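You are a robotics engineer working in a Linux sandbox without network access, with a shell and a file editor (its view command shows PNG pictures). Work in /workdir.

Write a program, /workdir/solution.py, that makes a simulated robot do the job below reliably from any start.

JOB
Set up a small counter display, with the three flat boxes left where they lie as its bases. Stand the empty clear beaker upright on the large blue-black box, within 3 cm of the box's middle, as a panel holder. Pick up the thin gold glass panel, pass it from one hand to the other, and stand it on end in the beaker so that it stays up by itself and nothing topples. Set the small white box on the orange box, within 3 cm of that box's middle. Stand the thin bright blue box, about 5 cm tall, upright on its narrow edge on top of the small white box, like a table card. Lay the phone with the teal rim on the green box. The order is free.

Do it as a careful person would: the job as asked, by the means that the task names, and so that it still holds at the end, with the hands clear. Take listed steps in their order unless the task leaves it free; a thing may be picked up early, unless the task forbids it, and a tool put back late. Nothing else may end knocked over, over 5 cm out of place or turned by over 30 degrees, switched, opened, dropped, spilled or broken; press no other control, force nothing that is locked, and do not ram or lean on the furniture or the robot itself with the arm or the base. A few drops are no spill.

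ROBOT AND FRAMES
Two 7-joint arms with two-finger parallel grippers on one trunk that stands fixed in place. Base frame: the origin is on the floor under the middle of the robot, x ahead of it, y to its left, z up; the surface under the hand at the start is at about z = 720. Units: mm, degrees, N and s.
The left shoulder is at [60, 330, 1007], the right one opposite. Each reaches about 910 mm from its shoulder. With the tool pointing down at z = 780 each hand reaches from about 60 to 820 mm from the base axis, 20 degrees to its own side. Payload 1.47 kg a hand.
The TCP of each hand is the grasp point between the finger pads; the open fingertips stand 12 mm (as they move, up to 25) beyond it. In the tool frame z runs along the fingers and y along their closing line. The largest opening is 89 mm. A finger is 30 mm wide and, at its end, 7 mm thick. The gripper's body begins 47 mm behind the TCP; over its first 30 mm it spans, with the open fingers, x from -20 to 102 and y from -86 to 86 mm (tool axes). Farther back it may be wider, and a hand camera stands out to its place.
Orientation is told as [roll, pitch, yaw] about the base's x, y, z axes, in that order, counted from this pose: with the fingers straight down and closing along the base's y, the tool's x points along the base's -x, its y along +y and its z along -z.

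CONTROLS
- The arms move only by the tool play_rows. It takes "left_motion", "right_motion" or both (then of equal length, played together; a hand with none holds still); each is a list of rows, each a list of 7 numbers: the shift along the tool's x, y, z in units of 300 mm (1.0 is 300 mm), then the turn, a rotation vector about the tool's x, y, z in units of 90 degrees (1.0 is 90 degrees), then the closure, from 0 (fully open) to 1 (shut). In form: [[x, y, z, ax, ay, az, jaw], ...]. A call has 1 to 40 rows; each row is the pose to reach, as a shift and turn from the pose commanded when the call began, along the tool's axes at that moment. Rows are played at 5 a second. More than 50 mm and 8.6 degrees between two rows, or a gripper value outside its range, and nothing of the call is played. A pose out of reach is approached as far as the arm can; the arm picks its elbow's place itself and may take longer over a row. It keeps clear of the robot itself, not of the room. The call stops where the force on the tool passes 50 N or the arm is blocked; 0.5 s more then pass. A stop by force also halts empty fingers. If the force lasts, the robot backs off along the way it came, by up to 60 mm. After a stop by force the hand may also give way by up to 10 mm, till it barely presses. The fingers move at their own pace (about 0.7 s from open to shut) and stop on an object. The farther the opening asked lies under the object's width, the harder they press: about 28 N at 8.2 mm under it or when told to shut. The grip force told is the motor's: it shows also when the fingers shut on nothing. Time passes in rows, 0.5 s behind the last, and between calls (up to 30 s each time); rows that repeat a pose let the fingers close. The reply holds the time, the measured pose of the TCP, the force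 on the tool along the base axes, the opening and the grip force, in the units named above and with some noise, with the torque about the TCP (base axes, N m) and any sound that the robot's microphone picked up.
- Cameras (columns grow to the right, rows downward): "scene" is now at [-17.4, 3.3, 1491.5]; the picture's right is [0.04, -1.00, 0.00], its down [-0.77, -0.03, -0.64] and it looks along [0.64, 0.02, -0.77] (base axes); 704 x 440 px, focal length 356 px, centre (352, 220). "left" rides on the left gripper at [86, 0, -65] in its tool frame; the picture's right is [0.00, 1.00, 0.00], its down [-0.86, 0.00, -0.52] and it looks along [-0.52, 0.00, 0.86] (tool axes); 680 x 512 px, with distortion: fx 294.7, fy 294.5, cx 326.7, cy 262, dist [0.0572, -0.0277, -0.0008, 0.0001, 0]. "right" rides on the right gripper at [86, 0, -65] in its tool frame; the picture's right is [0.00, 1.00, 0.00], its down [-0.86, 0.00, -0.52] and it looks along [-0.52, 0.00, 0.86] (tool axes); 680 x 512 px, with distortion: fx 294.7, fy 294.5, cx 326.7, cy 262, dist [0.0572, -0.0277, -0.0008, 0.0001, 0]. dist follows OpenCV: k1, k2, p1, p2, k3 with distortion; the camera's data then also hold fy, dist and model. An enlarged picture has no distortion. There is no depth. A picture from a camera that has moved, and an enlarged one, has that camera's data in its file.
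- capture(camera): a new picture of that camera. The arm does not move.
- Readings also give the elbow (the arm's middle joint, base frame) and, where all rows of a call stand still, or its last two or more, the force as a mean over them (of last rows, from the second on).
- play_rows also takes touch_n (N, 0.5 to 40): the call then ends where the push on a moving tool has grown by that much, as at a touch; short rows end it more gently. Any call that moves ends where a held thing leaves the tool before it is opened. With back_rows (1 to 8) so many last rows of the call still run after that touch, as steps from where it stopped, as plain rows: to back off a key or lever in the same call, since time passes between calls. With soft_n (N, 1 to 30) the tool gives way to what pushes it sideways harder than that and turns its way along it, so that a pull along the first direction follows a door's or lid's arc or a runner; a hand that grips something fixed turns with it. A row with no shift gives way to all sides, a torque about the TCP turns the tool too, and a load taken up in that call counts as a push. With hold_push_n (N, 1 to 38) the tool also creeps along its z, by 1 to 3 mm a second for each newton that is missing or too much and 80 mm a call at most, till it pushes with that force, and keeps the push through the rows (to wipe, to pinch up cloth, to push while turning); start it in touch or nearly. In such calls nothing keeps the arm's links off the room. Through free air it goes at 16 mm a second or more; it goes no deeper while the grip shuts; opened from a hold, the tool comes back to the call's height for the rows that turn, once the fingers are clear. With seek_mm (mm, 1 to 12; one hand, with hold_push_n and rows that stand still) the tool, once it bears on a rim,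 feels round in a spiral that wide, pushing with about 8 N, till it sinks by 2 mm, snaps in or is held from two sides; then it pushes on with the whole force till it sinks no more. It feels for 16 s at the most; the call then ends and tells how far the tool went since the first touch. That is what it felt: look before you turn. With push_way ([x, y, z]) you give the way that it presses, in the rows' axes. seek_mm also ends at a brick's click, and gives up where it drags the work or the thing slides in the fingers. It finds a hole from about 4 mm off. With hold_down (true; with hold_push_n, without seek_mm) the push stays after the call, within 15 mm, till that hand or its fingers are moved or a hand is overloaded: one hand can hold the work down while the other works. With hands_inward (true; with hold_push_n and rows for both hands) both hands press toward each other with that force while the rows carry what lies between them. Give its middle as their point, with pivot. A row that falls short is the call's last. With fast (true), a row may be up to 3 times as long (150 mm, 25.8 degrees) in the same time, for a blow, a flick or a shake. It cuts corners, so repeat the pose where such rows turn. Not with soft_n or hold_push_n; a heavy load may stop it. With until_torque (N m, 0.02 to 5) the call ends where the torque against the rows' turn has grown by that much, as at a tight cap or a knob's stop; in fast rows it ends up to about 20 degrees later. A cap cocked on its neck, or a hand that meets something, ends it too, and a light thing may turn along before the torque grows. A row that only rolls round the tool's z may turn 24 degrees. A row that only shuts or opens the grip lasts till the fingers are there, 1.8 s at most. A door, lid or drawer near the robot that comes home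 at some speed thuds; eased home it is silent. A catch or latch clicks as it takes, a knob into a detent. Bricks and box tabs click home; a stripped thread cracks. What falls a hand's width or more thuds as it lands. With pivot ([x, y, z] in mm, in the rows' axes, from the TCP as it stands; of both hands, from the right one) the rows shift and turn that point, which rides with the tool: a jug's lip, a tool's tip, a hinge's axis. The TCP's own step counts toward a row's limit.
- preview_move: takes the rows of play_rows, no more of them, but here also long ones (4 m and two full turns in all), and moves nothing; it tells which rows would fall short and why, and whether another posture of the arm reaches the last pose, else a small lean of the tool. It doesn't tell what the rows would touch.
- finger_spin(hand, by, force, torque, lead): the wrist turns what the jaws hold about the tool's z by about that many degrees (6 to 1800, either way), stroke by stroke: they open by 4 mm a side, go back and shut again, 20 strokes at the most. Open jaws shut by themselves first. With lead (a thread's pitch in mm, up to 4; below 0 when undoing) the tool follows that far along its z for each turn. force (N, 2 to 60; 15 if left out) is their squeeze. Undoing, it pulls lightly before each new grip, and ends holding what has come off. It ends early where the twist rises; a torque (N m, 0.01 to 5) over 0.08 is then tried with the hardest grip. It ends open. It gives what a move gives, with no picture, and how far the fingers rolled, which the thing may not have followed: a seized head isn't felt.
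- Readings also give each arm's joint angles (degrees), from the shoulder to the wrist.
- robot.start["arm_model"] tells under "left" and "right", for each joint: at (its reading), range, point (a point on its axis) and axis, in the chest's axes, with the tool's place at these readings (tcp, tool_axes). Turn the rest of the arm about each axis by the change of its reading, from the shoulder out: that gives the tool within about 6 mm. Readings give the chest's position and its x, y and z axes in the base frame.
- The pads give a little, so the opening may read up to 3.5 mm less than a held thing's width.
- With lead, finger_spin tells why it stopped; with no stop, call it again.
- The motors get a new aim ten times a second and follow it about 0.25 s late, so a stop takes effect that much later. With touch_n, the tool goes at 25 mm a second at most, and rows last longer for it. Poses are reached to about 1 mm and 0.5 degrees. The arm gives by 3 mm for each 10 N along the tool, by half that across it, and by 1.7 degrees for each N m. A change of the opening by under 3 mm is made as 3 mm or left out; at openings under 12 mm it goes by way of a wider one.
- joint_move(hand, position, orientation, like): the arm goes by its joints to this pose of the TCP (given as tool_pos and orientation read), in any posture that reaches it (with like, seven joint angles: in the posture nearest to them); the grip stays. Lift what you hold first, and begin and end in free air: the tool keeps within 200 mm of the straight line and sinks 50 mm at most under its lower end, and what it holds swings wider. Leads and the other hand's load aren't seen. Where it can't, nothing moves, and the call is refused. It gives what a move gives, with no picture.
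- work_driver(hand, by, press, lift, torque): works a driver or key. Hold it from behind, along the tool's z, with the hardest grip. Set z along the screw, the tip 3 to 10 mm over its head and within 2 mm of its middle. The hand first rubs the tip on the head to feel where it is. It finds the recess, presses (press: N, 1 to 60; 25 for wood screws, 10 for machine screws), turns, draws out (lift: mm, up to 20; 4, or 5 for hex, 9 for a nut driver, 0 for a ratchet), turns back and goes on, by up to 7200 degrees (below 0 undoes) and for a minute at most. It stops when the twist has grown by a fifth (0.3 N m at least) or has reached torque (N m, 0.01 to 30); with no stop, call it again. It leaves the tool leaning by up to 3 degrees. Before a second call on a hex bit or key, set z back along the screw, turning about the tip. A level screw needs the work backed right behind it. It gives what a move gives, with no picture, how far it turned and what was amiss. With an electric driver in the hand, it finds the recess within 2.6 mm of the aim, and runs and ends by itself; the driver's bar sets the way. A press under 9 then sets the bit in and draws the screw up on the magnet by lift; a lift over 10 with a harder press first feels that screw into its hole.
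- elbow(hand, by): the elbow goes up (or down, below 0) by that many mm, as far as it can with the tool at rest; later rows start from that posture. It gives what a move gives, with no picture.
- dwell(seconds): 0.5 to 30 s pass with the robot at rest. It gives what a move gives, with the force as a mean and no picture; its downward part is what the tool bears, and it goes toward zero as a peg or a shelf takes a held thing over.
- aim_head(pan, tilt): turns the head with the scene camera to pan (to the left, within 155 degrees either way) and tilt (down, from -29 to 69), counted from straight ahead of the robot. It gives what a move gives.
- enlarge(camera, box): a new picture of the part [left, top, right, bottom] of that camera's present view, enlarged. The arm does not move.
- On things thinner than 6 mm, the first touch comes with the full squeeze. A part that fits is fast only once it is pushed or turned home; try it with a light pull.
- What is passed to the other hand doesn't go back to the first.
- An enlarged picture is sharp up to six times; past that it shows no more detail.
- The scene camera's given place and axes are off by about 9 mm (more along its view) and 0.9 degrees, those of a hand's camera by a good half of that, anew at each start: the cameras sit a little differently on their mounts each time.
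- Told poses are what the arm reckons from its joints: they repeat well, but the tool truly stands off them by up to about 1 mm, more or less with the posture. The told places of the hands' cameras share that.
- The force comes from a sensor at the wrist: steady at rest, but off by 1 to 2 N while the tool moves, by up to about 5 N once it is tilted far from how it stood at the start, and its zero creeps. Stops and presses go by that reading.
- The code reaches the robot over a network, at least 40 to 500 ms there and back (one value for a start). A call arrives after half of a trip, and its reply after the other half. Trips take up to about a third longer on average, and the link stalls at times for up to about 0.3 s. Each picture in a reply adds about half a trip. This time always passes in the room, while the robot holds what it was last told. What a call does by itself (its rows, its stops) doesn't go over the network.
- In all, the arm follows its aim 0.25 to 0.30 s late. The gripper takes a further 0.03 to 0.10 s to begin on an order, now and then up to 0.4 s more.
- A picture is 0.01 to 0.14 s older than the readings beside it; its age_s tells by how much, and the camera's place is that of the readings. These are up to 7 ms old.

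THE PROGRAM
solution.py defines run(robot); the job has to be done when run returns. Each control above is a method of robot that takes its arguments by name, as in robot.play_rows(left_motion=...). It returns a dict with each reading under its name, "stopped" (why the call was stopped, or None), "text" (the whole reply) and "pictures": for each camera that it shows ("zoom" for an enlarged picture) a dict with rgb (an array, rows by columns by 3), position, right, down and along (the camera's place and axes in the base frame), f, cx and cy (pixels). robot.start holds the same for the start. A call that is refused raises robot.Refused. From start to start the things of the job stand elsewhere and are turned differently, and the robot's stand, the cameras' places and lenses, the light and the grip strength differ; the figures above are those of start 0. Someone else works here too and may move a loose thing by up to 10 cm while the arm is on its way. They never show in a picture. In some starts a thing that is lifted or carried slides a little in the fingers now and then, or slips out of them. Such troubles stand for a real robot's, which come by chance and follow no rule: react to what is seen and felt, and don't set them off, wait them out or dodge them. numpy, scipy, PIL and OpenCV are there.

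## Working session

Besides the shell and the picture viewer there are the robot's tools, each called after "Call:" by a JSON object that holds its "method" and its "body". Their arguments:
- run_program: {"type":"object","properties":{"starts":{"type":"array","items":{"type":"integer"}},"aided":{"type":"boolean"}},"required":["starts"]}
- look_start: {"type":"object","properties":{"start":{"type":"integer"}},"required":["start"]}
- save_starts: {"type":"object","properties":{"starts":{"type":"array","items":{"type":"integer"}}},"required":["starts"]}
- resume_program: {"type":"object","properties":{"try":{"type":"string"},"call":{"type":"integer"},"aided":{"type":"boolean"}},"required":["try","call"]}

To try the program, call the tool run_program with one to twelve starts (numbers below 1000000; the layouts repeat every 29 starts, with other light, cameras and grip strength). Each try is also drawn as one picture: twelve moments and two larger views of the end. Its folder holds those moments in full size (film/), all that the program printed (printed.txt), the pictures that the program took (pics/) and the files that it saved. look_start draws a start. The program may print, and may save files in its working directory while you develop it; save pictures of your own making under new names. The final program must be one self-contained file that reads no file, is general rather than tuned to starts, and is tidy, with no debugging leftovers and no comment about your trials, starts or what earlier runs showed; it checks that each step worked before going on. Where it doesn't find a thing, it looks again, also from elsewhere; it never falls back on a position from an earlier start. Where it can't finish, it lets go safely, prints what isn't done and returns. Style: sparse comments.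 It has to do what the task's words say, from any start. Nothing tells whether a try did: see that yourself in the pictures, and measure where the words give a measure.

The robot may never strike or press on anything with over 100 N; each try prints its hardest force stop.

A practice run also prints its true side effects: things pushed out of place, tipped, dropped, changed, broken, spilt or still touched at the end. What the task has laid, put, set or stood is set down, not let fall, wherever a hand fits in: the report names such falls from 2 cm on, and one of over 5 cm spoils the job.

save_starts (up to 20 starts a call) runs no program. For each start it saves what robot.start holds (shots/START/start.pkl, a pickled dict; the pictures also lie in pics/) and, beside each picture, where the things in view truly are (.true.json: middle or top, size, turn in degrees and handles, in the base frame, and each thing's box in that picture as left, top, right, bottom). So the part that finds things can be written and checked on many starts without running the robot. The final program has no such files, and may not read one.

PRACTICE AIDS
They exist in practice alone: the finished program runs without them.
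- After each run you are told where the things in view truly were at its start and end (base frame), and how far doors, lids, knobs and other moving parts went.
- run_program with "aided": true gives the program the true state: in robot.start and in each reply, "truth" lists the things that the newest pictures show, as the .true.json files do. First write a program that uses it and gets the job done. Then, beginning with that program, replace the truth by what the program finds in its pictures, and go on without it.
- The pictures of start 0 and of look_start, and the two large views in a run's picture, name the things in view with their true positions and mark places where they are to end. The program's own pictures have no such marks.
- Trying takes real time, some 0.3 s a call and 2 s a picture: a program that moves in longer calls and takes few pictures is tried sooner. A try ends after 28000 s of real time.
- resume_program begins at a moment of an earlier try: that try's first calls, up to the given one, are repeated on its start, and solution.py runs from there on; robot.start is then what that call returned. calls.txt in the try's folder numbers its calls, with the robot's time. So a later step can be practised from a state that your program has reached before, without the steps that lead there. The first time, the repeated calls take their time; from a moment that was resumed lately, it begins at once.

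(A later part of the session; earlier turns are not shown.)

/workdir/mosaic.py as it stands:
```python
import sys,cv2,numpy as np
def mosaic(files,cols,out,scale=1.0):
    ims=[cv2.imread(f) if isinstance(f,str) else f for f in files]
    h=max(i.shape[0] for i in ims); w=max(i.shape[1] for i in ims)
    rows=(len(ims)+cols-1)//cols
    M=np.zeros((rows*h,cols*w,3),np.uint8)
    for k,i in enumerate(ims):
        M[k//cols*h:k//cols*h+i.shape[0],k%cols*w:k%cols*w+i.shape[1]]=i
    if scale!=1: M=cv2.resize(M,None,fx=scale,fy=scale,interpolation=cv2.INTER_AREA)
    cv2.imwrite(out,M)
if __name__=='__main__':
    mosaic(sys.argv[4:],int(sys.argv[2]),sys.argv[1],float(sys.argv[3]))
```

Call:
{"method": "run_program", "body": {"starts": [0,2,15,5,8,9,12,17,13,11,19,6], "aided": true}}

```text
start 0: the program ran to its end; ended at 347 s after 176 calls; force stops 0; side effects: none; picture: runs/018_start0/film.png
truly, at the start (base frame, mm): clear water beaker middle [490.0, -150.0, 778.0], turned 90.0 degrees; screen box middle [503.0, 10.0, 737.0], turned -29.0 degrees; gold glass back middle [730.0, -50.0, 816.0], turned 90.0 degrees; wipes box middle [650.0, 269.0, 733.0], turned -74.0 degrees; back cover box middle [433.0, 334.0, 732.0], turned 25.0 degrees; blue flux box middle [604.0, 388.0, 745.0], turned -52.0 degrees; teal phone middle [735.0, 63.0, 724.0], turned -99.0 degrees; battery box middle [514.0, -360.0, 731.0], turned 20.0 degrees
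truly, at the end (base frame, mm): clear water beaker middle [502.0, 12.0, 813.0], turned -120.0 degrees; screen box middle [502.0, 12.0, 737.0], turned -30.0 degrees; gold glass back middle [553.0, -102.0, 721.0], turned -146.0 degrees; wipes box middle [432.0, 334.0, 758.0], turned -65.0 degrees; back cover box middle [433.0, 334.0, 732.0], turned 25.0 degrees; blue flux box middle [431.0, 335.0, 796.0], turned -65.0 degrees; teal phone middle [515.0, -360.0, 746.0], turned -157.0 degrees; battery box middle [514.0, -360.0, 731.0], turned 20.0 degrees; red phone middle [500.0, 600.0, 724.0], turned 90.0 degrees; charge key middle [666.0, -575.0, 742.0], slid to -0.0 (shut 0.0, open 2.0)
truly, parts that move: charge key slides from 0 (shut) to 2 (open) mm: -0 at the start, -0 to -0 on the way, -0 at the end; new phone battery pull tab turns from -9 (shut) to 180 (open) degrees: -9 at the start, -9 to -9 on the way, -9 at the end; ports drawer slides from 0 (shut) to 105 (open) mm: 0 at the start, 0 to 0 on the way, 0 at the end; brackets drawer slides from 0 (shut) to 105 (open) mm: 0 at the start, 0 to 0 on the way, 0 at the end; new phone battery lead turns from -10 (shut) to 170 (open) degrees: -0.1 at the start, -0.1 to -0.1 on the way, -0.1 at the end; alcohol pump dish slides from 0 (shut) to 4 (open) mm: -0 at the start, -0 to -0 on the way, -0 at the end; flat phone battery lead turns from -10 (shut) to 170 (open) degrees: -0.1 at the start, -0.1 to -0.1 on the way, -0.1 at the end; scrap drawer slides from 0 (shut) to 105 (open) mm: 0 at the start, 0 to 0 on the way, 0 at the end

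start 2: the program ran to its end; ended at 647 s after 273 calls; force stops 0; side effects: glued back was dropped, not set down; picture: runs/018_start2/film.png
truly, at the start (base frame, mm): clear water beaker middle [540.0, -150.0, 778.0], turned 90.0 degrees; screen box middle [506.0, 92.0, 737.0], turned -5.0 degrees; gold glass back middle [780.0, -50.0, 816.0], turned 90.0 degrees; wipes box middle [703.0, 278.0, 733.0], turned 86.0 degrees; back cover box middle [466.0, 325.0, 732.0], turned -9.0 degrees; blue flux box middle [694.0, 353.0, 745.0], turned 140.0 degrees; teal phone middle [734.0, 124.0, 724.0], turned -70.0 degrees; battery box middle [484.0, -303.0, 731.0], turned -132.0 degrees
truly, at the end (base frame, mm): clear water beaker middle [504.0, 102.0, 813.0], turned 77.0 degrees; screen box middle [506.0, 93.0, 737.0], turned -5.0 degrees; gold glass back middle [453.0, -52.0, 721.0], turned 144.0 degrees; wipes box middle [464.0, 326.0, 758.0], turned 171.0 degrees; back cover box middle [466.0, 325.0, 732.0], turned -9.0 degrees; blue flux box middle [464.0, 328.0, 796.0], turned 82.0 degrees; teal phone middle [485.0, -304.0, 746.0], turned -131.0 degrees; battery box middle [484.0, -303.0, 731.0], turned -132.0 degrees; red phone middle [550.0, 600.0, 724.0], turned 90.0 degrees
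truly, parts that move: new phone battery pull tab turns from -9 (shut) to 180 (open) degrees: -9 at the start, -9 to -9 on the way, -9 at the end; ports drawer slides from 0 (shut) to 105 (open) mm: 0 at the start, 0 to 0 on the way, 0 at the end; charge key slides from 0 (shut) to 2 (open) mm: -0 at the start, -0 to -0 on the way, -0 at the end; alcohol pump dish slides from 0 (shut) to 4 (open) mm: -0 at the start, -0 to -0 on the way, -0 at the end; flat phone battery lead turns from -10 (shut) to 170 (open) degrees: -0.1 at the start, -0.1 to -0.1 on the way, -0.1 at the end; brackets drawer slides from 0 (shut) to 105 (open) mm: 0 at the start, 0 to 0 on the way, 0 at the end; scrap drawer slides from 0 (shut) to 105 (open) mm: 0 at the start, 0 to 0 on the way, 0 at the end; new phone battery lead turns from -10 (shut) to 170 (open) degrees: -0.1 at the start, -0.1 to -0.1 on the way, -0.1 at the end

start 15: the program ran to its end; ended at 487 s after 256 calls; force stops 0; side effects: none; picture: runs/018_start15/film.png
truly, at the start (base frame, mm): clear water beaker middle [540.0, -150.0, 778.0], turned 90.0 degrees; screen box middle [513.0, 34.0, 737.0], turned 161.0 degrees; gold glass back middle [780.0, -50.0, 816.0], turned 90.0 degrees; wipes box middle [741.0, 194.0, 733.0], turned 122.0 degrees; back cover box middle [557.0, 329.0, 732.0], turned 119.0 degrees; blue flux box middle [773.0, 411.0, 745.0], turned -177.0 degrees; teal phone middle [559.0, 193.0, 724.0], turned -88.0 degrees; battery box middle [458.0, -294.0, 731.0], turned 82.0 degrees
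truly, at the end (base frame, mm): clear water beaker middle [513.0, 34.0, 813.0], turned -94.0 degrees; screen box middle [513.0, 34.0, 737.0], turned 161.0 degrees; gold glass back middle [691.0, -90.0, 721.0], turned 82.0 degrees; wipes box middle [557.0, 329.0, 758.0], turned -61.0 degrees; back cover box middle [557.0, 329.0, 732.0], turned 119.0 degrees; blue flux box middle [557.0, 330.0, 796.0], turned -151.0 degrees; teal phone middle [457.0, -295.0, 746.0], turned 82.0 degrees; battery box middle [458.0, -294.0, 731.0], turned 82.0 degrees; red phone middle [550.0, 600.0, 724.0], turned 90.0 degrees
truly, parts that move: new phone battery pull tab turns from -9 (shut) to 180 (open) degrees: -9 at the start, -9 to -9 on the way, -9 at the end; ports drawer slides from 0 (shut) to 105 (open) mm: 0 at the start, 0 to 0 on the way, 0 at the end; charge key slides from 0 (shut) to 2 (open) mm: -0 at the start, -0 to -0 on the way, -0 at the end; alcohol pump dish slides from 0 (shut) to 4 (open) mm: -0 at the start, -0 to -0 on the way, -0 at the end; new phone battery lead turns from -10 (shut) to 170 (open) degrees: -0.1 at the start, -0.1 to -0.1 on the way, -0.1 at the end; brackets drawer slides from 0 (shut) to 105 (open) mm: 0 at the start, 0 to 0 on the way, 0 at the end; scrap drawer slides from 0 (shut) to 105 (open) mm: 0 at the start, 0 to 0 on the way, 0 at the end; flat phone battery lead turns from -10 (shut) to 170 (open) degrees: -0.1 at the start, -0.1 to -0.1 on the way, -0.1 at the end

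start 5: the program ran to its end; ended at 371 s after 162 calls; force stops 0; side effects: flux box tipped; picture: runs/018_start5/film.png
truly, at the start (base frame, mm): clear water beaker middle [540.0, -150.0, 778.0], turned 90.0 degrees; screen box middle [498.0, 2.0, 737.0], turned 59.0 degrees; gold glass back middle [780.0, -50.0, 816.0], turned 90.0 degrees; wipes box middle [651.0, 281.0, 733.0], turned 6.0 degrees; back cover box middle [522.0, 327.0, 732.0], turned -143.0 degrees; blue flux box middle [703.0, 373.0, 745.0], turned -66.0 degrees; teal phone middle [619.0, 168.0, 724.0], turned 92.0 degrees; battery box middle [487.0, -316.0, 731.0], turned -61.0 degrees
truly, at the end (base frame, mm): clear water beaker middle [499.0, 2.0, 813.0], turned 150.0 degrees; screen box middle [498.0, 2.0, 737.0], turned 59.0 degrees; gold glass back middle [500.0, 1.0, 857.0], turned -12.0 degrees; wipes box middle [522.0, 327.0, 758.0], turned -53.0 degrees; back cover box middle [522.0, 327.0, 732.0], turned -143.0 degrees; blue flux box middle [534.0, -102.0, 743.0], turned -121.0 degrees; teal phone middle [486.0, -318.0, 746.0], turned -61.0 degrees; battery box middle [487.0, -316.0, 731.0], turned -61.0 degrees; red phone middle [550.0, 600.0, 724.0], turned 90.0 degrees
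truly, parts that move: new phone battery pull tab turns from -9 (shut) to 180 (open) degrees: -9 at the start, -9 to -9 on the way, -9 at the end; ports drawer slides from 0 (shut) to 105 (open) mm: 0 at the start, 0 to 0 on the way, 0 at the end; charge key slides from 0 (shut) to 2 (open) mm: -0 at the start, -0 to -0 on the way, -0 at the end; alcohol pump dish slides from 0 (shut) to 4 (open) mm: -0 at the start, -0 to -0 on the way, -0 at the end; flat phone battery lead turns from -10 (shut) to 170 (open) degrees: -0.1 at the start, -0.1 to -0.1 on the way, -0.1 at the end; brackets drawer slides from 0 (shut) to 105 (open) mm: 0 at the start, 0 to 0 on the way, 0 at the end; scrap drawer slides from 0 (shut) to 105 (open) mm: 0 at the start, 0 to 0 on the way, 0 at the end; cameras drawer slides from 0 (shut) to 105 (open) mm: 0 at the start, 0 to 0 on the way, 0 at the end

start 8: the program ran to its end; ended at 442 s after 188 calls; force stops 0; side effects: flux box tipped; picture: runs/018_start8/film.png
truly, at the start (base frame, mm): clear water beaker middle [540.0, -150.0, 778.0], turned 90.0 degrees; screen box middle [485.0, 97.0, 737.0], turned 49.0 degrees; gold glass back middle [780.0, -50.0, 816.0], turned 90.0 degrees; wipes box middle [713.0, 284.0, 733.0], turned -119.0 degrees; back cover box middle [468.0, 308.0, 732.0], turned 138.0 degrees; blue flux box middle [640.0, 346.0, 745.0], turned 1.0 degrees; teal phone middle [742.0, 93.0, 724.0], turned -14.0 degrees; battery box middle [557.0, -302.0, 731.0], turned -99.0 degrees
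truly, at the end (base frame, mm): clear water beaker middle [485.0, 97.0, 813.0], turned 139.0 degrees; screen box middle [485.0, 97.0, 737.0], turned 49.0 degrees; gold glass back middle [485.0, 97.0, 857.0], turned 99.0 degrees; wipes box middle [467.0, 308.0, 758.0], turned -41.0 degrees; back cover box middle [468.0, 308.0, 732.0], turned 138.0 degrees; blue flux box middle [466.0, 307.0, 796.0], turned 49.0 degrees; teal phone middle [560.0, -303.0, 746.0], turned 66.0 degrees; battery box middle [557.0, -302.0, 731.0], turned -99.0 degrees; red phone middle [550.0, 600.0, 724.0], turned 90.0 degrees
truly, parts that move: new phone battery pull tab turns from -9 (shut) to 180 (open) degrees: -9 at the start, -9 to -9 on the way, -9 at the end; ports drawer slides from 0 (shut) to 105 (open) mm: 0 at the start, 0 to 0 on the way, 0 at the end; charge key slides from 0 (shut) to 2 (open) mm: -0 at the start, -0 to -0 on the way, -0 at the end; alcohol pump dish slides from 0 (shut) to 4 (open) mm: -0 at the start, -0 to -0 on the way, -0 at the end; brackets drawer slides from 0 (shut) to 105 (open) mm: 0 at the start, 0 to 0 on the way, 0 at the end; scrap drawer slides from 0 (shut) to 105 (open) mm: 0 at the start, 0 to 0 on the way, 0 at the end; new phone battery lead turns from -10 (shut) to 170 (open) degrees: -0.1 at the start, -0.1 to -0.1 on the way, -0.1 at the end; cameras drawer slides from 0 (shut) to 105 (open) mm: 0 at the start, 0 to 0 on the way, 0 at the end

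start 9: the program ran to its end; ended at 387 s after 165 calls; force stops 0; side effects: none; picture: runs/018_start9/film.png
truly, at the start (base frame, mm): clear water beaker middle [540.0, -200.0, 778.0], turned 90.0 degrees; screen box middle [560.0, 41.0, 737.0], turned -22.0 degrees; gold glass back middle [780.0, -100.0, 816.0], turned 90.0 degrees; wipes box middle [822.0, 222.0, 733.0], turned 90.0 degrees; back cover box middle [554.0, 262.0, 732.0], turned 135.0 degrees; blue flux box middle [732.0, 354.0, 745.0], turned -17.0 degrees; teal phone middle [753.0, 97.0, 724.0], turned 142.0 degrees; battery box middle [518.0, -372.0, 731.0], turned -125.0 degrees
truly, at the end (base frame, mm): clear water beaker middle [563.0, 40.0, 813.0], turned -94.0 degrees; screen box middle [560.0, 41.0, 737.0], turned -22.0 degrees; gold glass back middle [562.0, 40.0, 857.0], turned -169.0 degrees; wipes box middle [525.0, -88.0, 733.0], turned 101.0 degrees; back cover box middle [554.0, 262.0, 732.0], turned 135.0 degrees; blue flux box middle [732.0, 354.0, 745.0], turned -17.0 degrees; teal phone middle [519.0, -374.0, 746.0], turned -140.0 degrees; battery box middle [518.0, -372.0, 731.0], turned -125.0 degrees; red phone middle [550.0, 550.0, 724.0], turned 90.0 degrees
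truly, parts that move: new phone battery pull tab turns from -9 (shut) to 180 (open) degrees: -9 at the start, -9 to -9 on the way, -9 at the end; ports drawer slides from 0 (shut) to 105 (open) mm: 0 at the start, 0 to 0 on the way, 0 at the end; brackets drawer slides from 0 (shut) to 105 (open) mm: 0 at the start, 0 to 0 on the way, 0 at the end; alcohol pump dish slides from 0 (shut) to 4 (open) mm: -0 at the start, -0 to -0 on the way, -0 at the end; charge key slides from 0 (shut) to 2 (open) mm: -0 at the start, -0 to -0 on the way, -0 at the end; new phone battery lead turns from -10 (shut) to 170 (open) degrees: -0.1 at the start, -0.1 to -0.1 on the way, -0.1 at the end; scrap drawer slides from 0 (shut) to 105 (open) mm: 0 at the start, 0 to 0 on the way, 0 at the end; cameras drawer slides from 0 (shut) to 105 (open) mm: 0 at the start, 0 to 0 on the way, 0 at the end

start 12: the program ran to its end; ended at 355 s after 174 calls; force stops 0; side effects: none; picture: runs/018_start12/film.png
truly, at the start (base frame, mm): clear water beaker middle [490.0, -150.0, 778.0], turned 90.0 degrees; screen box middle [521.0, 14.0, 737.0], turned -159.0 degrees; gold glass back middle [730.0, -50.0, 816.0], turned 90.0 degrees; wipes box middle [754.0, 220.0, 733.0], turned -160.0 degrees; back cover box middle [520.0, 330.0, 732.0], turned 43.0 degrees; blue flux box middle [728.0, 410.0, 745.0], turned 99.0 degrees; teal phone middle [577.0, 174.0, 724.0], turned 88.0 degrees; battery box middle [443.0, -360.0, 731.0], turned 117.0 degrees
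truly, at the end (base frame, mm): clear water beaker middle [523.0, 15.0, 813.0], turned -172.0 degrees; screen box middle [521.0, 14.0, 737.0], turned -159.0 degrees; gold glass back middle [522.0, 14.0, 857.0], turned -110.0 degrees; wipes box middle [519.0, 331.0, 758.0], turned 43.0 degrees; back cover box middle [520.0, 330.0, 732.0], turned 43.0 degrees; blue flux box middle [521.0, 331.0, 796.0], turned 43.0 degrees; teal phone middle [443.0, -362.0, 746.0], turned -64.0 degrees; battery box middle [443.0, -360.0, 731.0], turned 117.0 degrees; red phone middle [500.0, 600.0, 724.0], turned 90.0 degrees; charge key middle [666.0, -575.0, 742.0], slid to -0.0 (shut 0.0, open 2.0)
truly, parts that move: charge key slides from 0 (shut) to 2 (open) mm: -0 at the start, -0 to -0 on the way, -0 at the end; new phone battery pull tab turns from -9 (shut) to 180 (open) degrees: -9 at the start, -9 to -9 on the way, -9 at the end; ports drawer slides from 0 (shut) to 105 (open) mm: 0 at the start, 0 to 0 on the way, 0 at the end; brackets drawer slides from 0 (shut) to 105 (open) mm: 0 at the start, 0 to 0 on the way, 0 at the end; new phone battery lead turns from -10 (shut) to 170 (open) degrees: -0.1 at the start, -0.1 to -0.1 on the way, -0.1 at the end; alcohol pump dish slides from 0 (shut) to 4 (open) mm: -0 at the start, -0 to -0 on the way, -0 at the end; flat phone battery lead turns from -10 (shut) to 170 (open) degrees: -0.1 at the start, -0.1 to -0.1 on the way, -0.1 at the end; old phone battery pull tab turns from -9 (shut) to 180 (open) degrees: -9 at the start, -9 to -9 on the way, -9 at the end

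start 17: the program ran to its end; ended at 392 s after 178 calls; force stops 0; side effects: none; picture: runs/018_start17/film.png
truly, at the start (base frame, mm): clear water beaker middle [540.0, -150.0, 778.0], turned 90.0 degrees; screen box middle [509.0, 7.0, 737.0], turned 62.0 degrees; gold glass back middle [780.0, -50.0, 816.0], turned 90.0 degrees; wipes box middle [632.0, 193.0, 733.0], turned -123.0 degrees; back cover box middle [479.0, 232.0, 732.0], turned 60.0 degrees; blue flux box middle [582.0, 388.0, 745.0], turned -139.0 degrees; teal phone middle [734.0, 252.0, 724.0], turned -17.0 degrees; battery box middle [528.0, -256.0, 731.0], turned 84.0 degrees; cotton bud pot middle [780.0, -50.0, 767.0], turned 90.0 degrees; black circuit board middle [750.0, -165.0, 721.0], turned 82.0 degrees
truly, at the end (base frame, mm): clear water beaker middle [509.0, 7.0, 813.0], turned 98.0 degrees; screen box middle [509.0, 7.0, 737.0], turned 62.0 degrees; gold glass back middle [509.0, 7.0, 857.0], turned 126.0 degrees; wipes box middle [480.0, 233.0, 758.0], turned -120.0 degrees; back cover box middle [479.0, 232.0, 732.0], turned 60.0 degrees; blue flux box middle [480.0, 233.0, 796.0], turned -121.0 degrees; teal phone middle [528.0, -257.0, 746.0], turned -96.0 degrees; battery box middle [528.0, -256.0, 731.0], turned 84.0 degrees; red phone middle [550.0, 600.0, 724.0], turned 90.0 degrees
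truly, parts that move: new phone battery pull tab turns from -9 (shut) to 180 (open) degrees: -9 at the start, -9 to -9 on the way, -9 at the end; ports drawer slides from 0 (shut) to 105 (open) mm: 0 at the start, 0 to 0 on the way, 0 at the end; charge key slides from 0 (shut) to 2 (open) mm: -0 at the start, -0 to -0 on the way, -0 at the end; alcohol pump dish slides from 0 (shut) to 4 (open) mm: -0 at the start, -0 to -0 on the way, -0 at the end; brackets drawer slides from 0 (shut) to 105 (open) mm: 0 at the start, 0 to 0 on the way, 0 at the end; scrap drawer slides from 0 (shut) to 105 (open) mm: 0 at the start, 0 to 0 on the way, 0 at the end; old phone battery pull tab turns from -9 (shut) to 180 (open) degrees: -9 at the start, -9 to -9 on the way, -9 at the end; cameras drawer slides from 0 (shut) to 105 (open) mm: 0 at the start, 0 to 0 on the way, 0 at the end

start 13: the program ran to its end; ended at 546 s after 277 calls; force stops 0; side effects: none; picture: runs/018_start13/film.png
truly, at the start (base frame, mm): clear water beaker middle [540.0, -100.0, 778.0], turned 90.0 degrees; screen box middle [593.0, 174.0, 737.0], turned 0.0 degrees; gold glass back middle [780.0, 0.0, 816.0], turned 90.0 degrees; wipes box middle [700.0, 290.0, 733.0], turned 90.0 degrees; back cover box middle [449.0, 326.0, 732.0], turned 172.0 degrees; blue flux box middle [613.0, 376.0, 745.0], turned 73.0 degrees; teal phone middle [735.0, 208.0, 724.0], turned 92.0 degrees; battery box middle [473.0, -225.0, 731.0], turned -160.0 degrees
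truly, at the end (base frame, mm): clear water beaker middle [597.0, 177.0, 813.0], turned 179.0 degrees; screen box middle [593.0, 174.0, 737.0], turned 0.0 degrees; gold glass back middle [596.0, 177.0, 857.0], turned -155.0 degrees; wipes box middle [448.0, 326.0, 758.0], turned 82.0 degrees; back cover box middle [449.0, 326.0, 732.0], turned 172.0 degrees; blue flux box middle [449.0, 327.0, 796.0], turned 82.0 degrees; teal phone middle [437.0, -129.0, 738.0], turned 20.0 degrees; battery box middle [473.0, -226.0, 731.0], turned -160.0 degrees; red phone middle [550.0, 650.0, 724.0], turned 90.0 degrees
truly, parts that move: new phone battery pull tab turns from -9 (shut) to 180 (open) degrees: -9 at the start, -9 to -9 on the way, -9 at the end; charge key slides from 0 (shut) to 2 (open) mm: -0 at the start, -0 to -0 on the way, -0 at the end; alcohol pump dish slides from 0 (shut) to 4 (open) mm: -0 at the start, -0 to -0 on the way, -0 at the end; flat phone battery lead turns from -10 (shut) to 170 (open) degrees: -0.1 at the start, -0.1 to -0.1 on the way, -0.1 at the end; swivel cap turns from 0 (shut) to 360 (open) degrees: 0 at the start, 0 to 0 on the way, 0 at the end; old phone battery pull tab turns from -9 (shut) to 180 (open) degrees: -9 at the start, -9 to -9 on the way, -9 at the end; ports drawer slides from 0 (shut) to 105 (open) mm: 0 at the start, 0 to 0 on the way, 0 at the end; brackets drawer slides from 0 (shut) to 105 (open) mm: 0 at the start, 0 to 0 on the way, 0 at the end

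start 11: the program ran to its end; ended at 342 s after 164 calls; force stops 0; side effects: none; picture: runs/018_start11/film.png
truly, at the start (base frame, mm): clear water beaker middle [490.0, -100.0, 778.0], turned 90.0 degrees; screen box middle [453.0, 83.0, 737.0], turned -49.0 degrees; gold glass back middle [730.0, 0.0, 816.0], turned 90.0 degrees; wipes box middle [529.0, 236.0, 733.0], turned -126.0 degrees; back cover box middle [500.0, 350.0, 732.0], turned 90.0 degrees; blue flux box middle [663.0, 374.0, 745.0], turned -59.0 degrees; teal phone middle [706.0, 189.0, 724.0], turned -95.0 degrees; battery box middle [447.0, -282.0, 731.0], turned 47.0 degrees
truly, at the end (base frame, mm): clear water beaker middle [452.0, 85.0, 813.0], turned -34.0 degrees; screen box middle [453.0, 83.0, 737.0], turned -49.0 degrees; gold glass back middle [451.0, 85.0, 857.0], turned 165.0 degrees; wipes box middle [500.0, 350.0, 758.0], turned -180.0 degrees; back cover box middle [500.0, 350.0, 732.0], turned 90.0 degrees; blue flux box middle [500.0, 350.0, 796.0], turned -90.0 degrees; teal phone middle [487.0, -231.0, 737.0], turned -133.0 degrees; battery box middle [447.0, -282.0, 731.0], turned 47.0 degrees; red phone middle [500.0, 650.0, 724.0], turned 90.0 degrees; charge key middle [666.0, -525.0, 742.0], slid to -0.0 (shut 0.0, open 2.0)
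truly, parts that move: charge key slides from 0 (shut) to 2 (open) mm: -0 at the start, -0 to -0 on the way, -0 at the end; new phone battery pull tab turns from -9 (shut) to 180 (open) degrees: -9 at the start, -9 to -9 on the way, -9 at the end; ports drawer slides from 0 (shut) to 105 (open) mm: 0 at the start, 0 to 0 on the way, 0 at the end; new phone battery lead turns from -10 (shut) to 170 (open) degrees: -0.1 at the start, -0.1 to -0.1 on the way, -0.1 at the end; alcohol pump dish slides from 0 (shut) to 4 (open) mm: -0 at the start, -0 to -0 on the way, -0 at the end; flat phone battery lead turns from -10 (shut) to 170 (open) degrees: -0.1 at the start, -0.1 to -0.1 on the way, -0.1 at the end; swivel cap turns from 0 (shut) to 360 (open) degrees: 0 at the start, 0 to 0 on the way, 0 at the end; brackets drawer slides from 0 (shut) to 105 (open) mm: 0 at the start, 0 to 0 on the way, 0 at the end

start 19: the program ran to its end; ended at 427 s after 184 calls; force stops 0; side effects: none; picture: runs/018_start19/film.png
truly, at the start (base frame, mm): clear water beaker middle [540.0, -150.0, 778.0], turned 90.0 degrees; screen box middle [482.0, 25.0, 737.0], turned -171.0 degrees; gold glass back middle [780.0, -50.0, 816.0], turned 90.0 degrees; wipes box middle [687.0, 193.0, 733.0], turned -6.0 degrees; back cover box middle [550.0, 274.0, 732.0], turned 149.0 degrees; blue flux box middle [684.0, 321.0, 745.0], turned -28.0 degrees; teal phone middle [653.0, -22.0, 724.0], turned -94.0 degrees; battery box middle [608.0, -411.0, 731.0], turned -73.0 degrees
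truly, at the end (base frame, mm): clear water beaker middle [481.0, 25.0, 813.0], turned 102.0 degrees; screen box middle [482.0, 25.0, 737.0], turned -171.0 degrees; gold glass back middle [485.0, 26.0, 857.0], turned 8.0 degrees; wipes box middle [550.0, 274.0, 758.0], turned 59.0 degrees; back cover box middle [550.0, 274.0, 732.0], turned 149.0 degrees; blue flux box middle [551.0, 273.0, 796.0], turned -121.0 degrees; teal phone middle [610.0, -412.0, 746.0], turned -74.0 degrees; battery box middle [608.0, -411.0, 731.0], turned -73.0 degrees; red phone middle [550.0, 600.0, 724.0], turned 90.0 degrees
truly, parts that move: new phone battery pull tab turns from -9 (shut) to 180 (open) degrees: -9 at the start, -9 to -9 on the way, -9 at the end; ports drawer slides from 0 (shut) to 105 (open) mm: 0 at the start, 0 to 0 on the way, 0 at the end; charge key slides from 0 (shut) to 2 (open) mm: -0 at the start, -0 to -0 on the way, -0 at the end; alcohol pump dish slides from 0 (shut) to 4 (open) mm: -0 at the start, -0 to -0 on the way, -0 at the end; flat phone battery lead turns from -10 (shut) to 170 (open) degrees: -0.1 at the start, -0.1 to -0.1 on the way, -0.1 at the end; heat dial turns from 0 (shut) to 270 (open) degrees: 0 at the start, 0 to 0 on the way, 0 at the end; brackets drawer slides from 0 (shut) to 105 (open) mm: 0 at the start, 0 to 0 on the way, 0 at the end; new phone battery lead turns from -10 (shut) to 170 (open) degrees: -0.1 at the start, -0.1 to -0.1 on the way, -0.1 at the end

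start 6: the program ran to its end; ended at 414 s after 223 calls; force stops 0; side effects: buds was pushed out of place; picture: runs/018_start6/film.png
truly, at the start (base frame, mm): clear water beaker middle [540.0, -100.0, 778.0], turned 90.0 degrees; screen box middle [552.0, 125.0, 737.0], turned -89.0 degrees; gold glass back middle [780.0, 0.0, 816.0], turned 90.0 degrees; wipes box middle [805.0, 322.0, 733.0], turned 152.0 degrees; back cover box middle [591.0, 407.0, 732.0], turned -158.0 degrees; blue flux box middle [735.0, 448.0, 745.0], turned 82.0 degrees; teal phone middle [733.0, 172.0, 724.0], turned 36.0 degrees; battery box middle [488.0, -236.0, 731.0], turned -150.0 degrees
truly, at the end (base frame, mm): clear water beaker middle [552.0, 124.0, 813.0], turned -134.0 degrees; screen box middle [552.0, 125.0, 737.0], turned -89.0 degrees; gold glass back middle [896.0, -173.0, 721.0], turned 142.0 degrees; wipes box middle [592.0, 405.0, 758.0], turned 22.0 degrees; back cover box middle [591.0, 407.0, 732.0], turned -158.0 degrees; blue flux box middle [592.0, 406.0, 796.0], turned 22.0 degrees; teal phone middle [484.0, -239.0, 746.0], turned 29.0 degrees; battery box middle [477.0, -239.0, 731.0], turned -154.0 degrees; red phone middle [550.0, 650.0, 724.0], turned 90.0 degrees
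truly, parts that move: new phone battery pull tab turns from -9 (shut) to 180 (open) degrees: -9 at the start, -9 to -9 on the way, -9 at the end; charge key slides from 0 (shut) to 2 (open) mm: -0 at the start, -0 to -0 on the way, -0 at the end; alcohol pump dish slides from 0 (shut) to 4 (open) mm: -0 at the start, -0 to -0 on the way, -0 at the end; flat phone battery lead turns from -10 (shut) to 170 (open) degrees: -0.1 at the start, -0.1 to -0.1 on the way, -0.1 at the end; ports drawer slides from 0 (shut) to 105 (open) mm: 0 at the start, 0 to 0 on the way, 0 at the end; brackets drawer slides from 0 (shut) to 105 (open) mm: 0 at the start, 0 to 0 on the way, 0 at the end; scrap drawer slides from 0 (shut) to 105 (open) mm: 0 at the start, 0 to 0 on the way, 0 at the end; new phone battery lead turns from -10 (shut) to 170 (open) degrees: -0.1 at the start, -0.1 to -0.1 on the way, -0.1 at the end
```

```bash
cd /workdir
for n in 0 2 15 6 5 8 9 12 17 13 11 19; do echo "== $n"; grep -E "DROP|Setback|Not |Traceback|< seek|plan .* inf" runs/018_start$n/dbg.txt | cut -c1-125 | awk '{k=$0; sub(/^\[[0-9]+\] */,"",k); if(k!=p) print; p=k}' | head -12; done
```

```text
== 0
[177] DROP panel [535.2, -98.6, 828.8] yaw 90 tilt 0 ERR [-194.8, -48.6, 12.8]
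[179] Setback: injected drop
[245]   < seek True panel [554.5, -113.4, 721.0] yaw 113 tilt 0 ERR [0.5, 0.6, -0.0] 
[289] Setback: the grip on the panel failed
[346]  < plan panel cost inf None 
[346] Not done: the panel is not in its place at the beaker.
== 2
[276] DROP panel [480.9, 0.4, 977.4] yaw -25 tilt 32 ERR [0.9, 0.4, 98.4]
[278] Setback: the panel slipped out of the left hand
[362]   < seek False panel cpu 3.1
[424]   < seek True panel [446.1, -48.5, 721.0] yaw 49 tilt 0 ERR [0.1, -0.5, 0.0] 
[444] Setback: the grip on the panel failed
[480] Setback: the left arm stopped: it fell short
[510] Setback: the grip on the panel failed
[608] Setback: the left arm stopped: it fell short
[637] Setback: the grip on the panel failed
[647] Not done: the panel is not in its place at the beaker.
== 15
[124] Setback: a finger met something on its way around the phone
[246] DROP panel [655.6, -84.2, 870.3] yaw -6 tilt 12 ERR [-124.4, -34.2, 54.3]
[247] Setback: the panel slipped out of the right hand
[308]   < seek True panel [649.1, -94.4, 721.0] yaw 172 tilt 0 ERR [-0.9, -0.4, 0.0] 
[324] Setback: the grip on the panel failed
[486] Not done: the panel is not in its place at the beaker.
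== 6
[150] Setback: the grip on the phone failed
[209]   < seek False panel [780.9, 0.7, 816.9] yaw 0 tilt 0 ERR [-115.1, 173.7, 95.9] cpu 3.1
[261]   < seek True panel [899.8, -171.2, 721.0] yaw 52 tilt 0 ERR [3.8, 1.8, 0.0] cpu 1.6
[275] Setback: the grip on the phone failed
[405]  < plan panel cost inf None 
[414] Not done: the panel is not in its place at the beaker.
== 5
[203] DROP blue box [511.7, -125.6, 790.8] yaw 54 tilt 35 ERR [-191.3, -498.6, 45.8]
[205] Setback: injected drop
[277]   < seek True blue box [504.2, -288.2, 727.5] yaw 119 tilt 90 ERR [-29.8, -186.2, -15.5] cpu 4.5
[277]  < plan blue box cost inf None 
[369] Not done: the blue box is not in its place at the white box.
== 8
[181] DROP blue box [509.5, -100.9, 789.9] yaw 68 tilt 35 ERR [-130.5, -446.9, 44.9]
[183] Setback: injected drop
[258]   < seek True blue box [526.3, -57.7, 727.5] yaw 64 tilt 90 ERR [0.3, -0.7, 0.5] cpu 3.8
== 9
[181] Setback: the grip on the white box failed
[214] DROP white box [508.7, -99.1, 793.6] yaw 107 tilt 61 ERR [-231.3, -357.1, 60.6]
[216] Setback: injected drop
[292]   < seek True white box [524.6, -89.4, 733.0] yaw 101 tilt 0 ERR [-0.4, -1.4, -0.0] cpu 3.6
[292]  < plan white box cost inf None 
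[385] Not done: the white box is not in its place at the orange box.
[385] Not done: the blue box is not in its place at the white box.
== 12
[88] DROP beaker [608.8, -125.0, 830.2] yaw 90 tilt 35 ERR [118.8, 25.0, 52.2]
[89] Setback: injected drop
[156]   < seek True beaker [638.2, -121.3, 777.5] yaw 0 tilt 0 ERR [0.2, -0.3, -0.5] cpu 3.0
== 17
[94] DROP beaker [660.3, -99.4, 820.3] yaw -60 tilt 45 ERR [120.3, 50.6, 42.3]
[95] Setback: injected drop
[168]   < seek True beaker [688.0, -134.7, 777.5] yaw 0 tilt 0 ERR [-0.0, 0.3, -0.5] cpu 3.1
== 13
[123] Setback: the phone slipped out of the left hand
[181]   < seek True phone [735.0, 208.3, 724.0] yaw 90 tilt 0 ERR [-1.0, 0.3, 0.0] 
[203] DROP phone [445.0, -153.9, 786.7] yaw 20 tilt 0 ERR [-291.0, -361.9, 62.7]
[204] Setback: injected drop
[267]   < seek False phone cpu 2.4
[497]   < seek False phone cpu 2.3
[546]   < seek False phone cpu 1.8
[546] Not done: the phone is not in its place at the green box.
== 11
[144] DROP phone [485.7, -241.8, 787.7] yaw 48 tilt 0 ERR [-220.3, -430.8, 63.7]
[145] Setback: injected drop
[208]   < seek True phone [488.2, -231.2, 735.2] yaw 48 tilt 24 ERR [1.2, -0.2, -1.8] cpu 2.6
[208]  < plan phone cost inf None 
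[341] Not done: the phone is not in its place at the green box.
== 19
[168] DROP phone [685.7, -418.7, 787.3] yaw -72 tilt 0 ERR [32.7, -396.7, 63.3]
[170] Setback: injected drop
[235]   < seek True phone [689.3, -418.6, 742.3] yaw 106 tilt 15 ERR [0.3, 0.4, 0.3] cpu 2.8
```

```bash
cd /workdir && awk -F'[][]' '$2>=88 && $2<=152' runs/018_start6/dbg.txt | grep -v "review" | cut -c1-250 | head -50
```

```text
[89]    < feel False left [552.2, 125.2, 849.9] [0.0, -0.1, 45.9] gap 76.7 grip 26.7 F [0.1, 0.1, -0.7] span 466 J [-6, 23, 31, 111, -15, 50, -101]  
[91]    < feel True left [552.4, 124.4, 844.9] [0.0, 0.0, 45.9] gap 76.7 grip 28.0 F [0.0, 0.3, -0.4] span 465 J [-6, 23, 31, 111, -16, 49, -101] stopped in row 8 (left hand): the force on the tool changed by as much 
[91]   < lower True above goal -0.5 
[91]   > let_go (call 39 pic 13) beaker [552.4, 124.4, 812.0] yaw 136 tilt 0 ERR [0.4, 0.4, -41.0]
[92]     < set_opening left 89 gap 88.8 grip 0.1 F [-0.3, 0.2, 0.0] 
[94]     < set_opening left 68 gap 78.4 grip 27.2 F [-1.0, 0.4, 2.4] 
[96]     < set_opening left 89 gap 88.5 grip 0.1 F [0.0, -0.1, -0.1] 
[98]     < set_opening left 68 gap 78.7 grip 25.8 F [0.0, -0.1, -0.1] 
[99]     < set_opening left 89 gap 88.8 grip 0.2 F [0.0, -0.1, -0.3] 
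[102]     < set_opening left 68 gap 78.4 grip 26.9 F [-0.1, 0.1, 0.4] 
[102]    < gauge widest 20.2 
[103]    < set_opening left 89 gap 88.5 grip 0.1 F [-0.2, -0.1, -0.2] 
[105]  < plan phone cost 1.7 left 
[105]  > pick_up (call 50 pic 13) phone left own 0.9 lean 10
[108]   < travel left [726.5, 181.4, 809.7] [0.1, 10.0, 126.4] gap 88.5 grip 0.3 F [0.1, 0.1, 0.1] span 577 J [0, 48, 15, 78, -5, 49, -41]  
[108]       truth beaker ([552.0, 124.0, 813.0], -134.0, 0) [755.0, 870.0]
[108]   < track True phone [733.7, 172.0, 724.0] yaw 36 tilt 0 ERR [0.7, 0.0, 0.0] share [0.0, 0.01, 0.01, 0.97] 
[112]   < feel False left [727.3, 182.6, 741.1] [-0.2, 10.2, 125.8] gap 88.5 grip 0.1 F [0.1, 0.2, -0.1] span 576 J [1, 54, 14, 78, -6, 42, -42]  
[114]   < feel True left [726.5, 181.9, 734.8] [-0.1, 10.2, 126.3] gap 88.8 grip 1.1 F [-0.2, 0.1, 0.7] span 576 J [1, 55, 14, 78, -6, 41, -41] stopped in row 7 (left hand): the force on the tool changed by as much 
[118]   < set_opening left 62 gap 72.0 grip 27.0 F [1.7, 0.1, 2.2] 
[119]  > set_down (call 58 pic 14) phone left
[124]   < travel left [484.7, -228.0, 802.6] [0.2, 10.0, 120.3] gap 71.7 grip 26.3 F [0.1, 0.0, -1.9] span 585 J [42, 50, 15, 74, -14, 47, 0]  
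[124]       truth panel ([896.0, -173.0, 721.0], 142.0, 0) [720.0, 722.0]
[124]       truth phone ([513.0, -283.0, 770.0], 28.0, 18) [741.0, 798.0]
[124]       truth black circuit board ([744.0, -125.0, 721.0], 83.0, 0) [720.0, 723.0]
[124]       truth cotton bud pot ([803.0, -109.0, 768.0], 155.0, 0) [720.0, 815.0]
[124]   < track False green box [489.5, -237.5, 731.0] yaw 30 tilt 0 ERR [1.5, -1.5, 0.0] share [0.0, 0.0, 0.0, 0.0] 
[126]    < feel False left [483.4, -227.3, 769.1] [0.0, 10.2, 120.7] gap 71.7 grip 25.9 F [-0.4, 0.0, 0.9] span 582 J [42, 53, 14, 75, -14, 43, 1]  
[129]    < feel True left [482.8, -226.7, 762.6] [0.0, 10.1, 120.2] gap 71.7 grip 25.6 F [0.3, -0.6, 0.9] span 581 J [42, 54, 14, 76, -15, 43, 0] stopped in row 8 (left hand): the force on the tool changed by as much 
[129]   < lower True above goal 0.1 
[129]   > let_go (call 62 pic 15) phone [489.1, -237.5, 746.1] yaw 30 tilt 0 ERR [-23.9, 45.5, -23.9]
[130]    < set_opening left 89 gap 88.8 grip 0.2 F [0.0, 0.2, 0.1] 
[132]       truth phone ([514.0, -284.0, 746.0], 29.0, 0) [742.0, 750.0]
[132]   < track True phone [515.0, -283.2, 746.0] yaw 29 tilt 0 ERR [1.0, 0.8, 0.0] share [0.05, 0.07, 0.07, 0.35] 
[132]  < plan phone cost 0.8 right 
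[132]  > pick_up (call 65 pic 16) phone right own 0.8 lean 20
[138]   < travel left [357.1, 500.9, 1046.5] [0.2, -0.1, -89.7] gap 88.8 grip 0.1 F [0.0, -0.1, -0.3] span 391 J [-16, -27, -11, 129, -5, 78, 65]  
[141]   < travel right [515.2, -282.1, 834.4] [0.3, -19.8, 119.1] gap 88.8 grip 0.0 F [0.1, -0.4, -0.1] span 429 J [-24, 17, 24, 120, 13, 55, 52]  
[141]   < track True phone [513.8, -283.7, 746.0] yaw 31 tilt 0 ERR [-0.2, 0.3, 0.0] share [0.05, 0.06, 0.02, 0.99] 
[144]   < feel False right [512.9, -282.9, 764.4] [0.2, -20.2, 120.5] gap 88.8 grip 0.0 F [0.0, -0.3, -0.1] span 423 J [-22, 26, 22, 122, 11, 46, 50]  
[146]   < feel False right [513.9, -282.4, 754.4] [-0.2, -20.0, 120.7] gap 88.8 grip 0.1 F [0.2, -0.5, -0.1] span 422 J [-23, 27, 23, 122, 9, 44, 51]  
[150]   < set_opening right 62 gap 82.3 grip 27.2 F [-0.1, -0.8, 2.7] 
[150]     !! left [358.1, 500.8, 1046.6] [0.2, -0.1, -89.8] gap 88.8 grip 0.1 F [0.1, 0.1, -0.2] span 392 J [-16, -27, -11, 129, -5, 77, 65] 
[150]     !! right [513.3, -283.6, 758.7] [-0.3, -20.0, 120.7] gap 82.3 grip 27.2 F [-0.1, -0.8, 2.7] span 421 J [-24, 27, 24, 122, 10, 44, 50] 
[150] Setback: the grip on the phone failed
[151]  < set_opening right 89 gap 88.8 grip 0.1 F [0.0, -0.1, -0.4] 
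```

View /workdir/runs/018_start6/film.png

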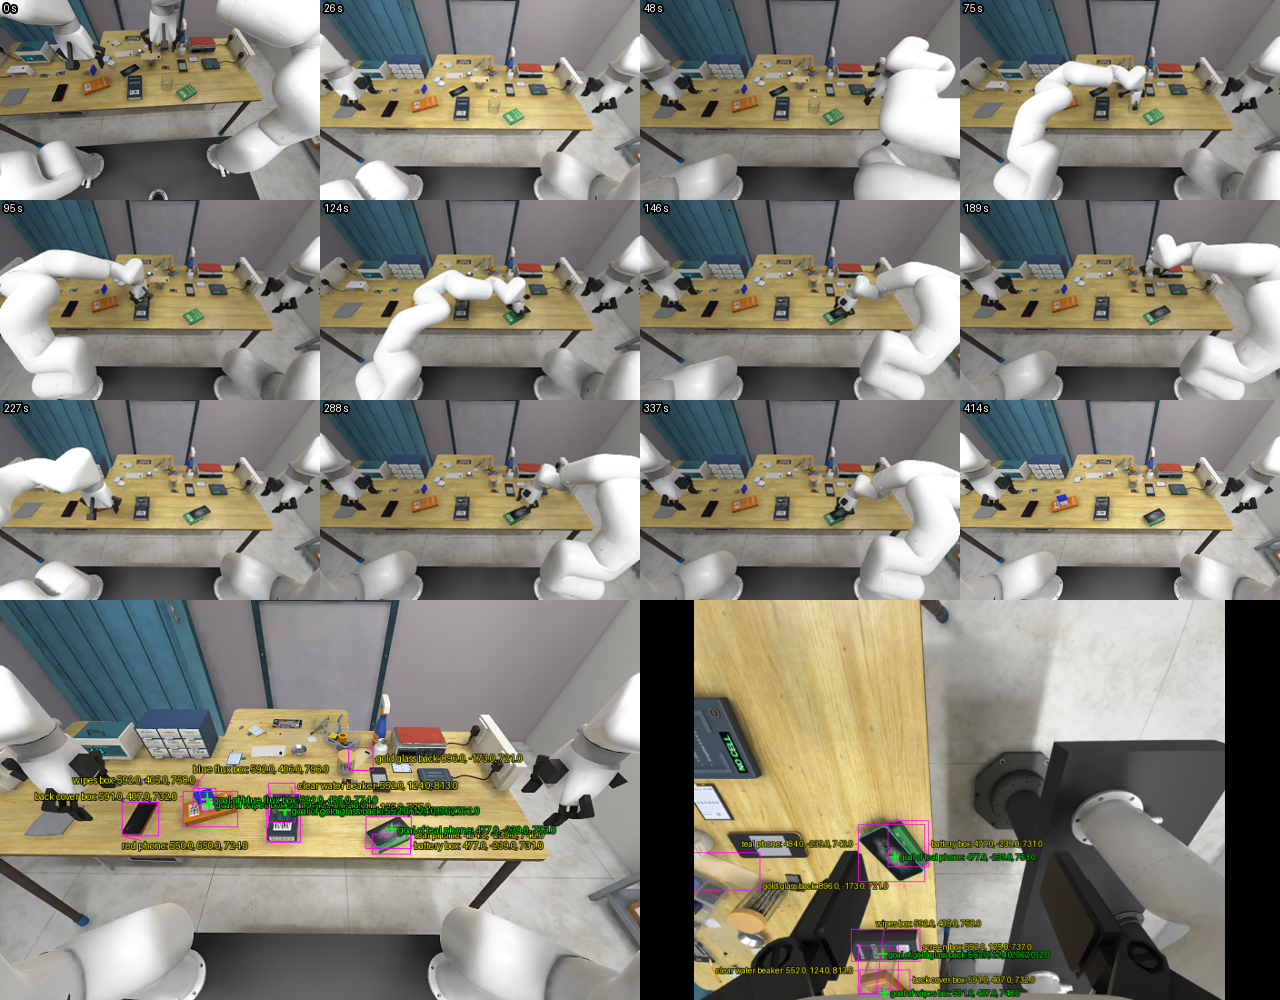

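```bash
cd /workdir && export OMP_NUM_THREADS=1 OPENBLAS_NUM_THREADS=1 && sed -n 56,62p runs/018_start6/calls.txt | cut -c1-300; cat rh.py | head -40; grep -n "take_stock" -A12 runs/018_start6/dbg.txt | cut -c1-200 | head -14
```

```text
56 115.2 s play_rows
57 117.5 s play_rows
58 119.2 s play_rows
59 123.7 s play_rows
60 123.8 s capture
61 126.5 s play_rows
62 128.7 s play_rows
"""Replay helpers for the new logs."""
import pickle,glob,time,sys
for f in ('a_geom','b_arm','c_plan','d_view','e_eyes','f_job'): exec(open(f'src/{f}.py').read())
from mosaic import mosaic
cv2.setNumThreads(1)
TRUE = {"screen box": "dark box", "back cover box": "orange box", "battery box": "green box", "wipes box": "white box",
        "blue flux box": "blue box", "teal phone": "phone", "gold glass back": "panel", "clear water beaker": "beaker"}
class FakeRobot:
    def capture(s,**k):
        p=dict(s.e['picture']); p['rgb']=cv2.imdecode(p['rgb'],1); return {'pictures':{'a':p}}
def load(r): return pickle.load(open(r+'/log.pkl','rb'))
def job_at(log,k):
    e=log[k]; f=FakeRobot(); f.start=dict(e['readings']); J=Job(f)
    for n,(p,s) in e['things'].items(): J.things[n]=Thing(n,p.copy(),s)
    for n,m in e['mounts'].items(): J.eyes.mounts[n][:]=m
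    for s,(n,ih) in e['loads'].items(): J.arms[s].load=J.things[n]; J.arms[s].in_hand=ih
    return J
def view(J,e):
    J.readings.update(e['readings']); J.robot.e=e; v=J.eyes.look(e['camera']); v.entry=e; return v
def truth(e): return {TRUE.get(t['name'],t['name']):t for t in e['truth'] or []}
def survey_views(J,log): return [view(J,e) for e in log if e['tag'].startswith('survey') and (e['camera']!='scene' or e['box'])]
def draw(view,sightings,scale=1):
    im=np.clip(view.rgb,0,255).astype(np.uint8)[...,::-1].copy(); m=view.clear()<.5; im[m]//=2; im[m,0]+=60
    im=cv2.resize(im,None,fx=scale,fy=scale,interpolation=cv2.INTER_CUBIC)
    for s in sightings:
        if s.view is not view: continue
        px=view.project(apply(s.thing.pose,s.points))[0]
        for p,q,w,v in zip(px,s.targets,s.weights,s.visible):
            cv2.circle(im,tuple(np.round((p+.5)*scale-.5).astype(int)),1,(255,0,255) if v else (255,255,0),-1)
            if w>.3: cv2.circle(im,tuple(np.round((q+.5)*scale-.5).astype(int)),1,(0,0,255),-1)
    return im
def sight(J,v,t,r=3): return draw(v,[Sighting(v,t,r,J.eyes.unblocked(v,t))] if v.shows(t.solid()) else [])
19:[54]   < take_stock []
20-      panel [780.9, 0.7, 816.9] yaw 0 tilt 0 ERR [0.9, 0.7, 0.9]
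21-      stand [780.9, 0.7, 767.9] yaw 0 tilt 0
22-      dark box [552.1, 124.5, 737.5] yaw 91 tilt 0 ERR [0.1, -0.5, 0.5]
23-      orange box [589.3, 406.5, 732.5] yaw 22 tilt 0 ERR [-1.7, -0.5, 0.5]
24-      green box [489.5, -237.5, 731.0] yaw 30 tilt 0 ERR [1.5, -1.5, 0.0]
25-      blue box [733.2, 448.5, 745.0] yaw 84 tilt 0 ERR [-1.8, 0.5, 0.0]
26-      white box [803.9, 322.8, 733.0] yaw 153 tilt 0 ERR [-1.1, 0.8, 0.0]
27-      phone [733.4, 172.5, 724.0] yaw 37 tilt 0 ERR [0.4, 0.5, 0.0]
28-      beaker [541.0, -100.8, 777.5] yaw 0 tilt 0 ERR [1.0, -0.8, -0.5]
29-      {'scene': [2.3, 2.3, -11.9, 0.7, 0.1, -0.9], 'left': [0.8, -1.3, -5.3, 0.1, 0.4, 0.1], 'right': [-3.5, 0.7, -6.6, 0.3, 0.1, -0.3]} cpu 10.0
30-[54]  < survey [] cpu 11.8
31-[54]  < plan beaker cost 0.0 left 
```

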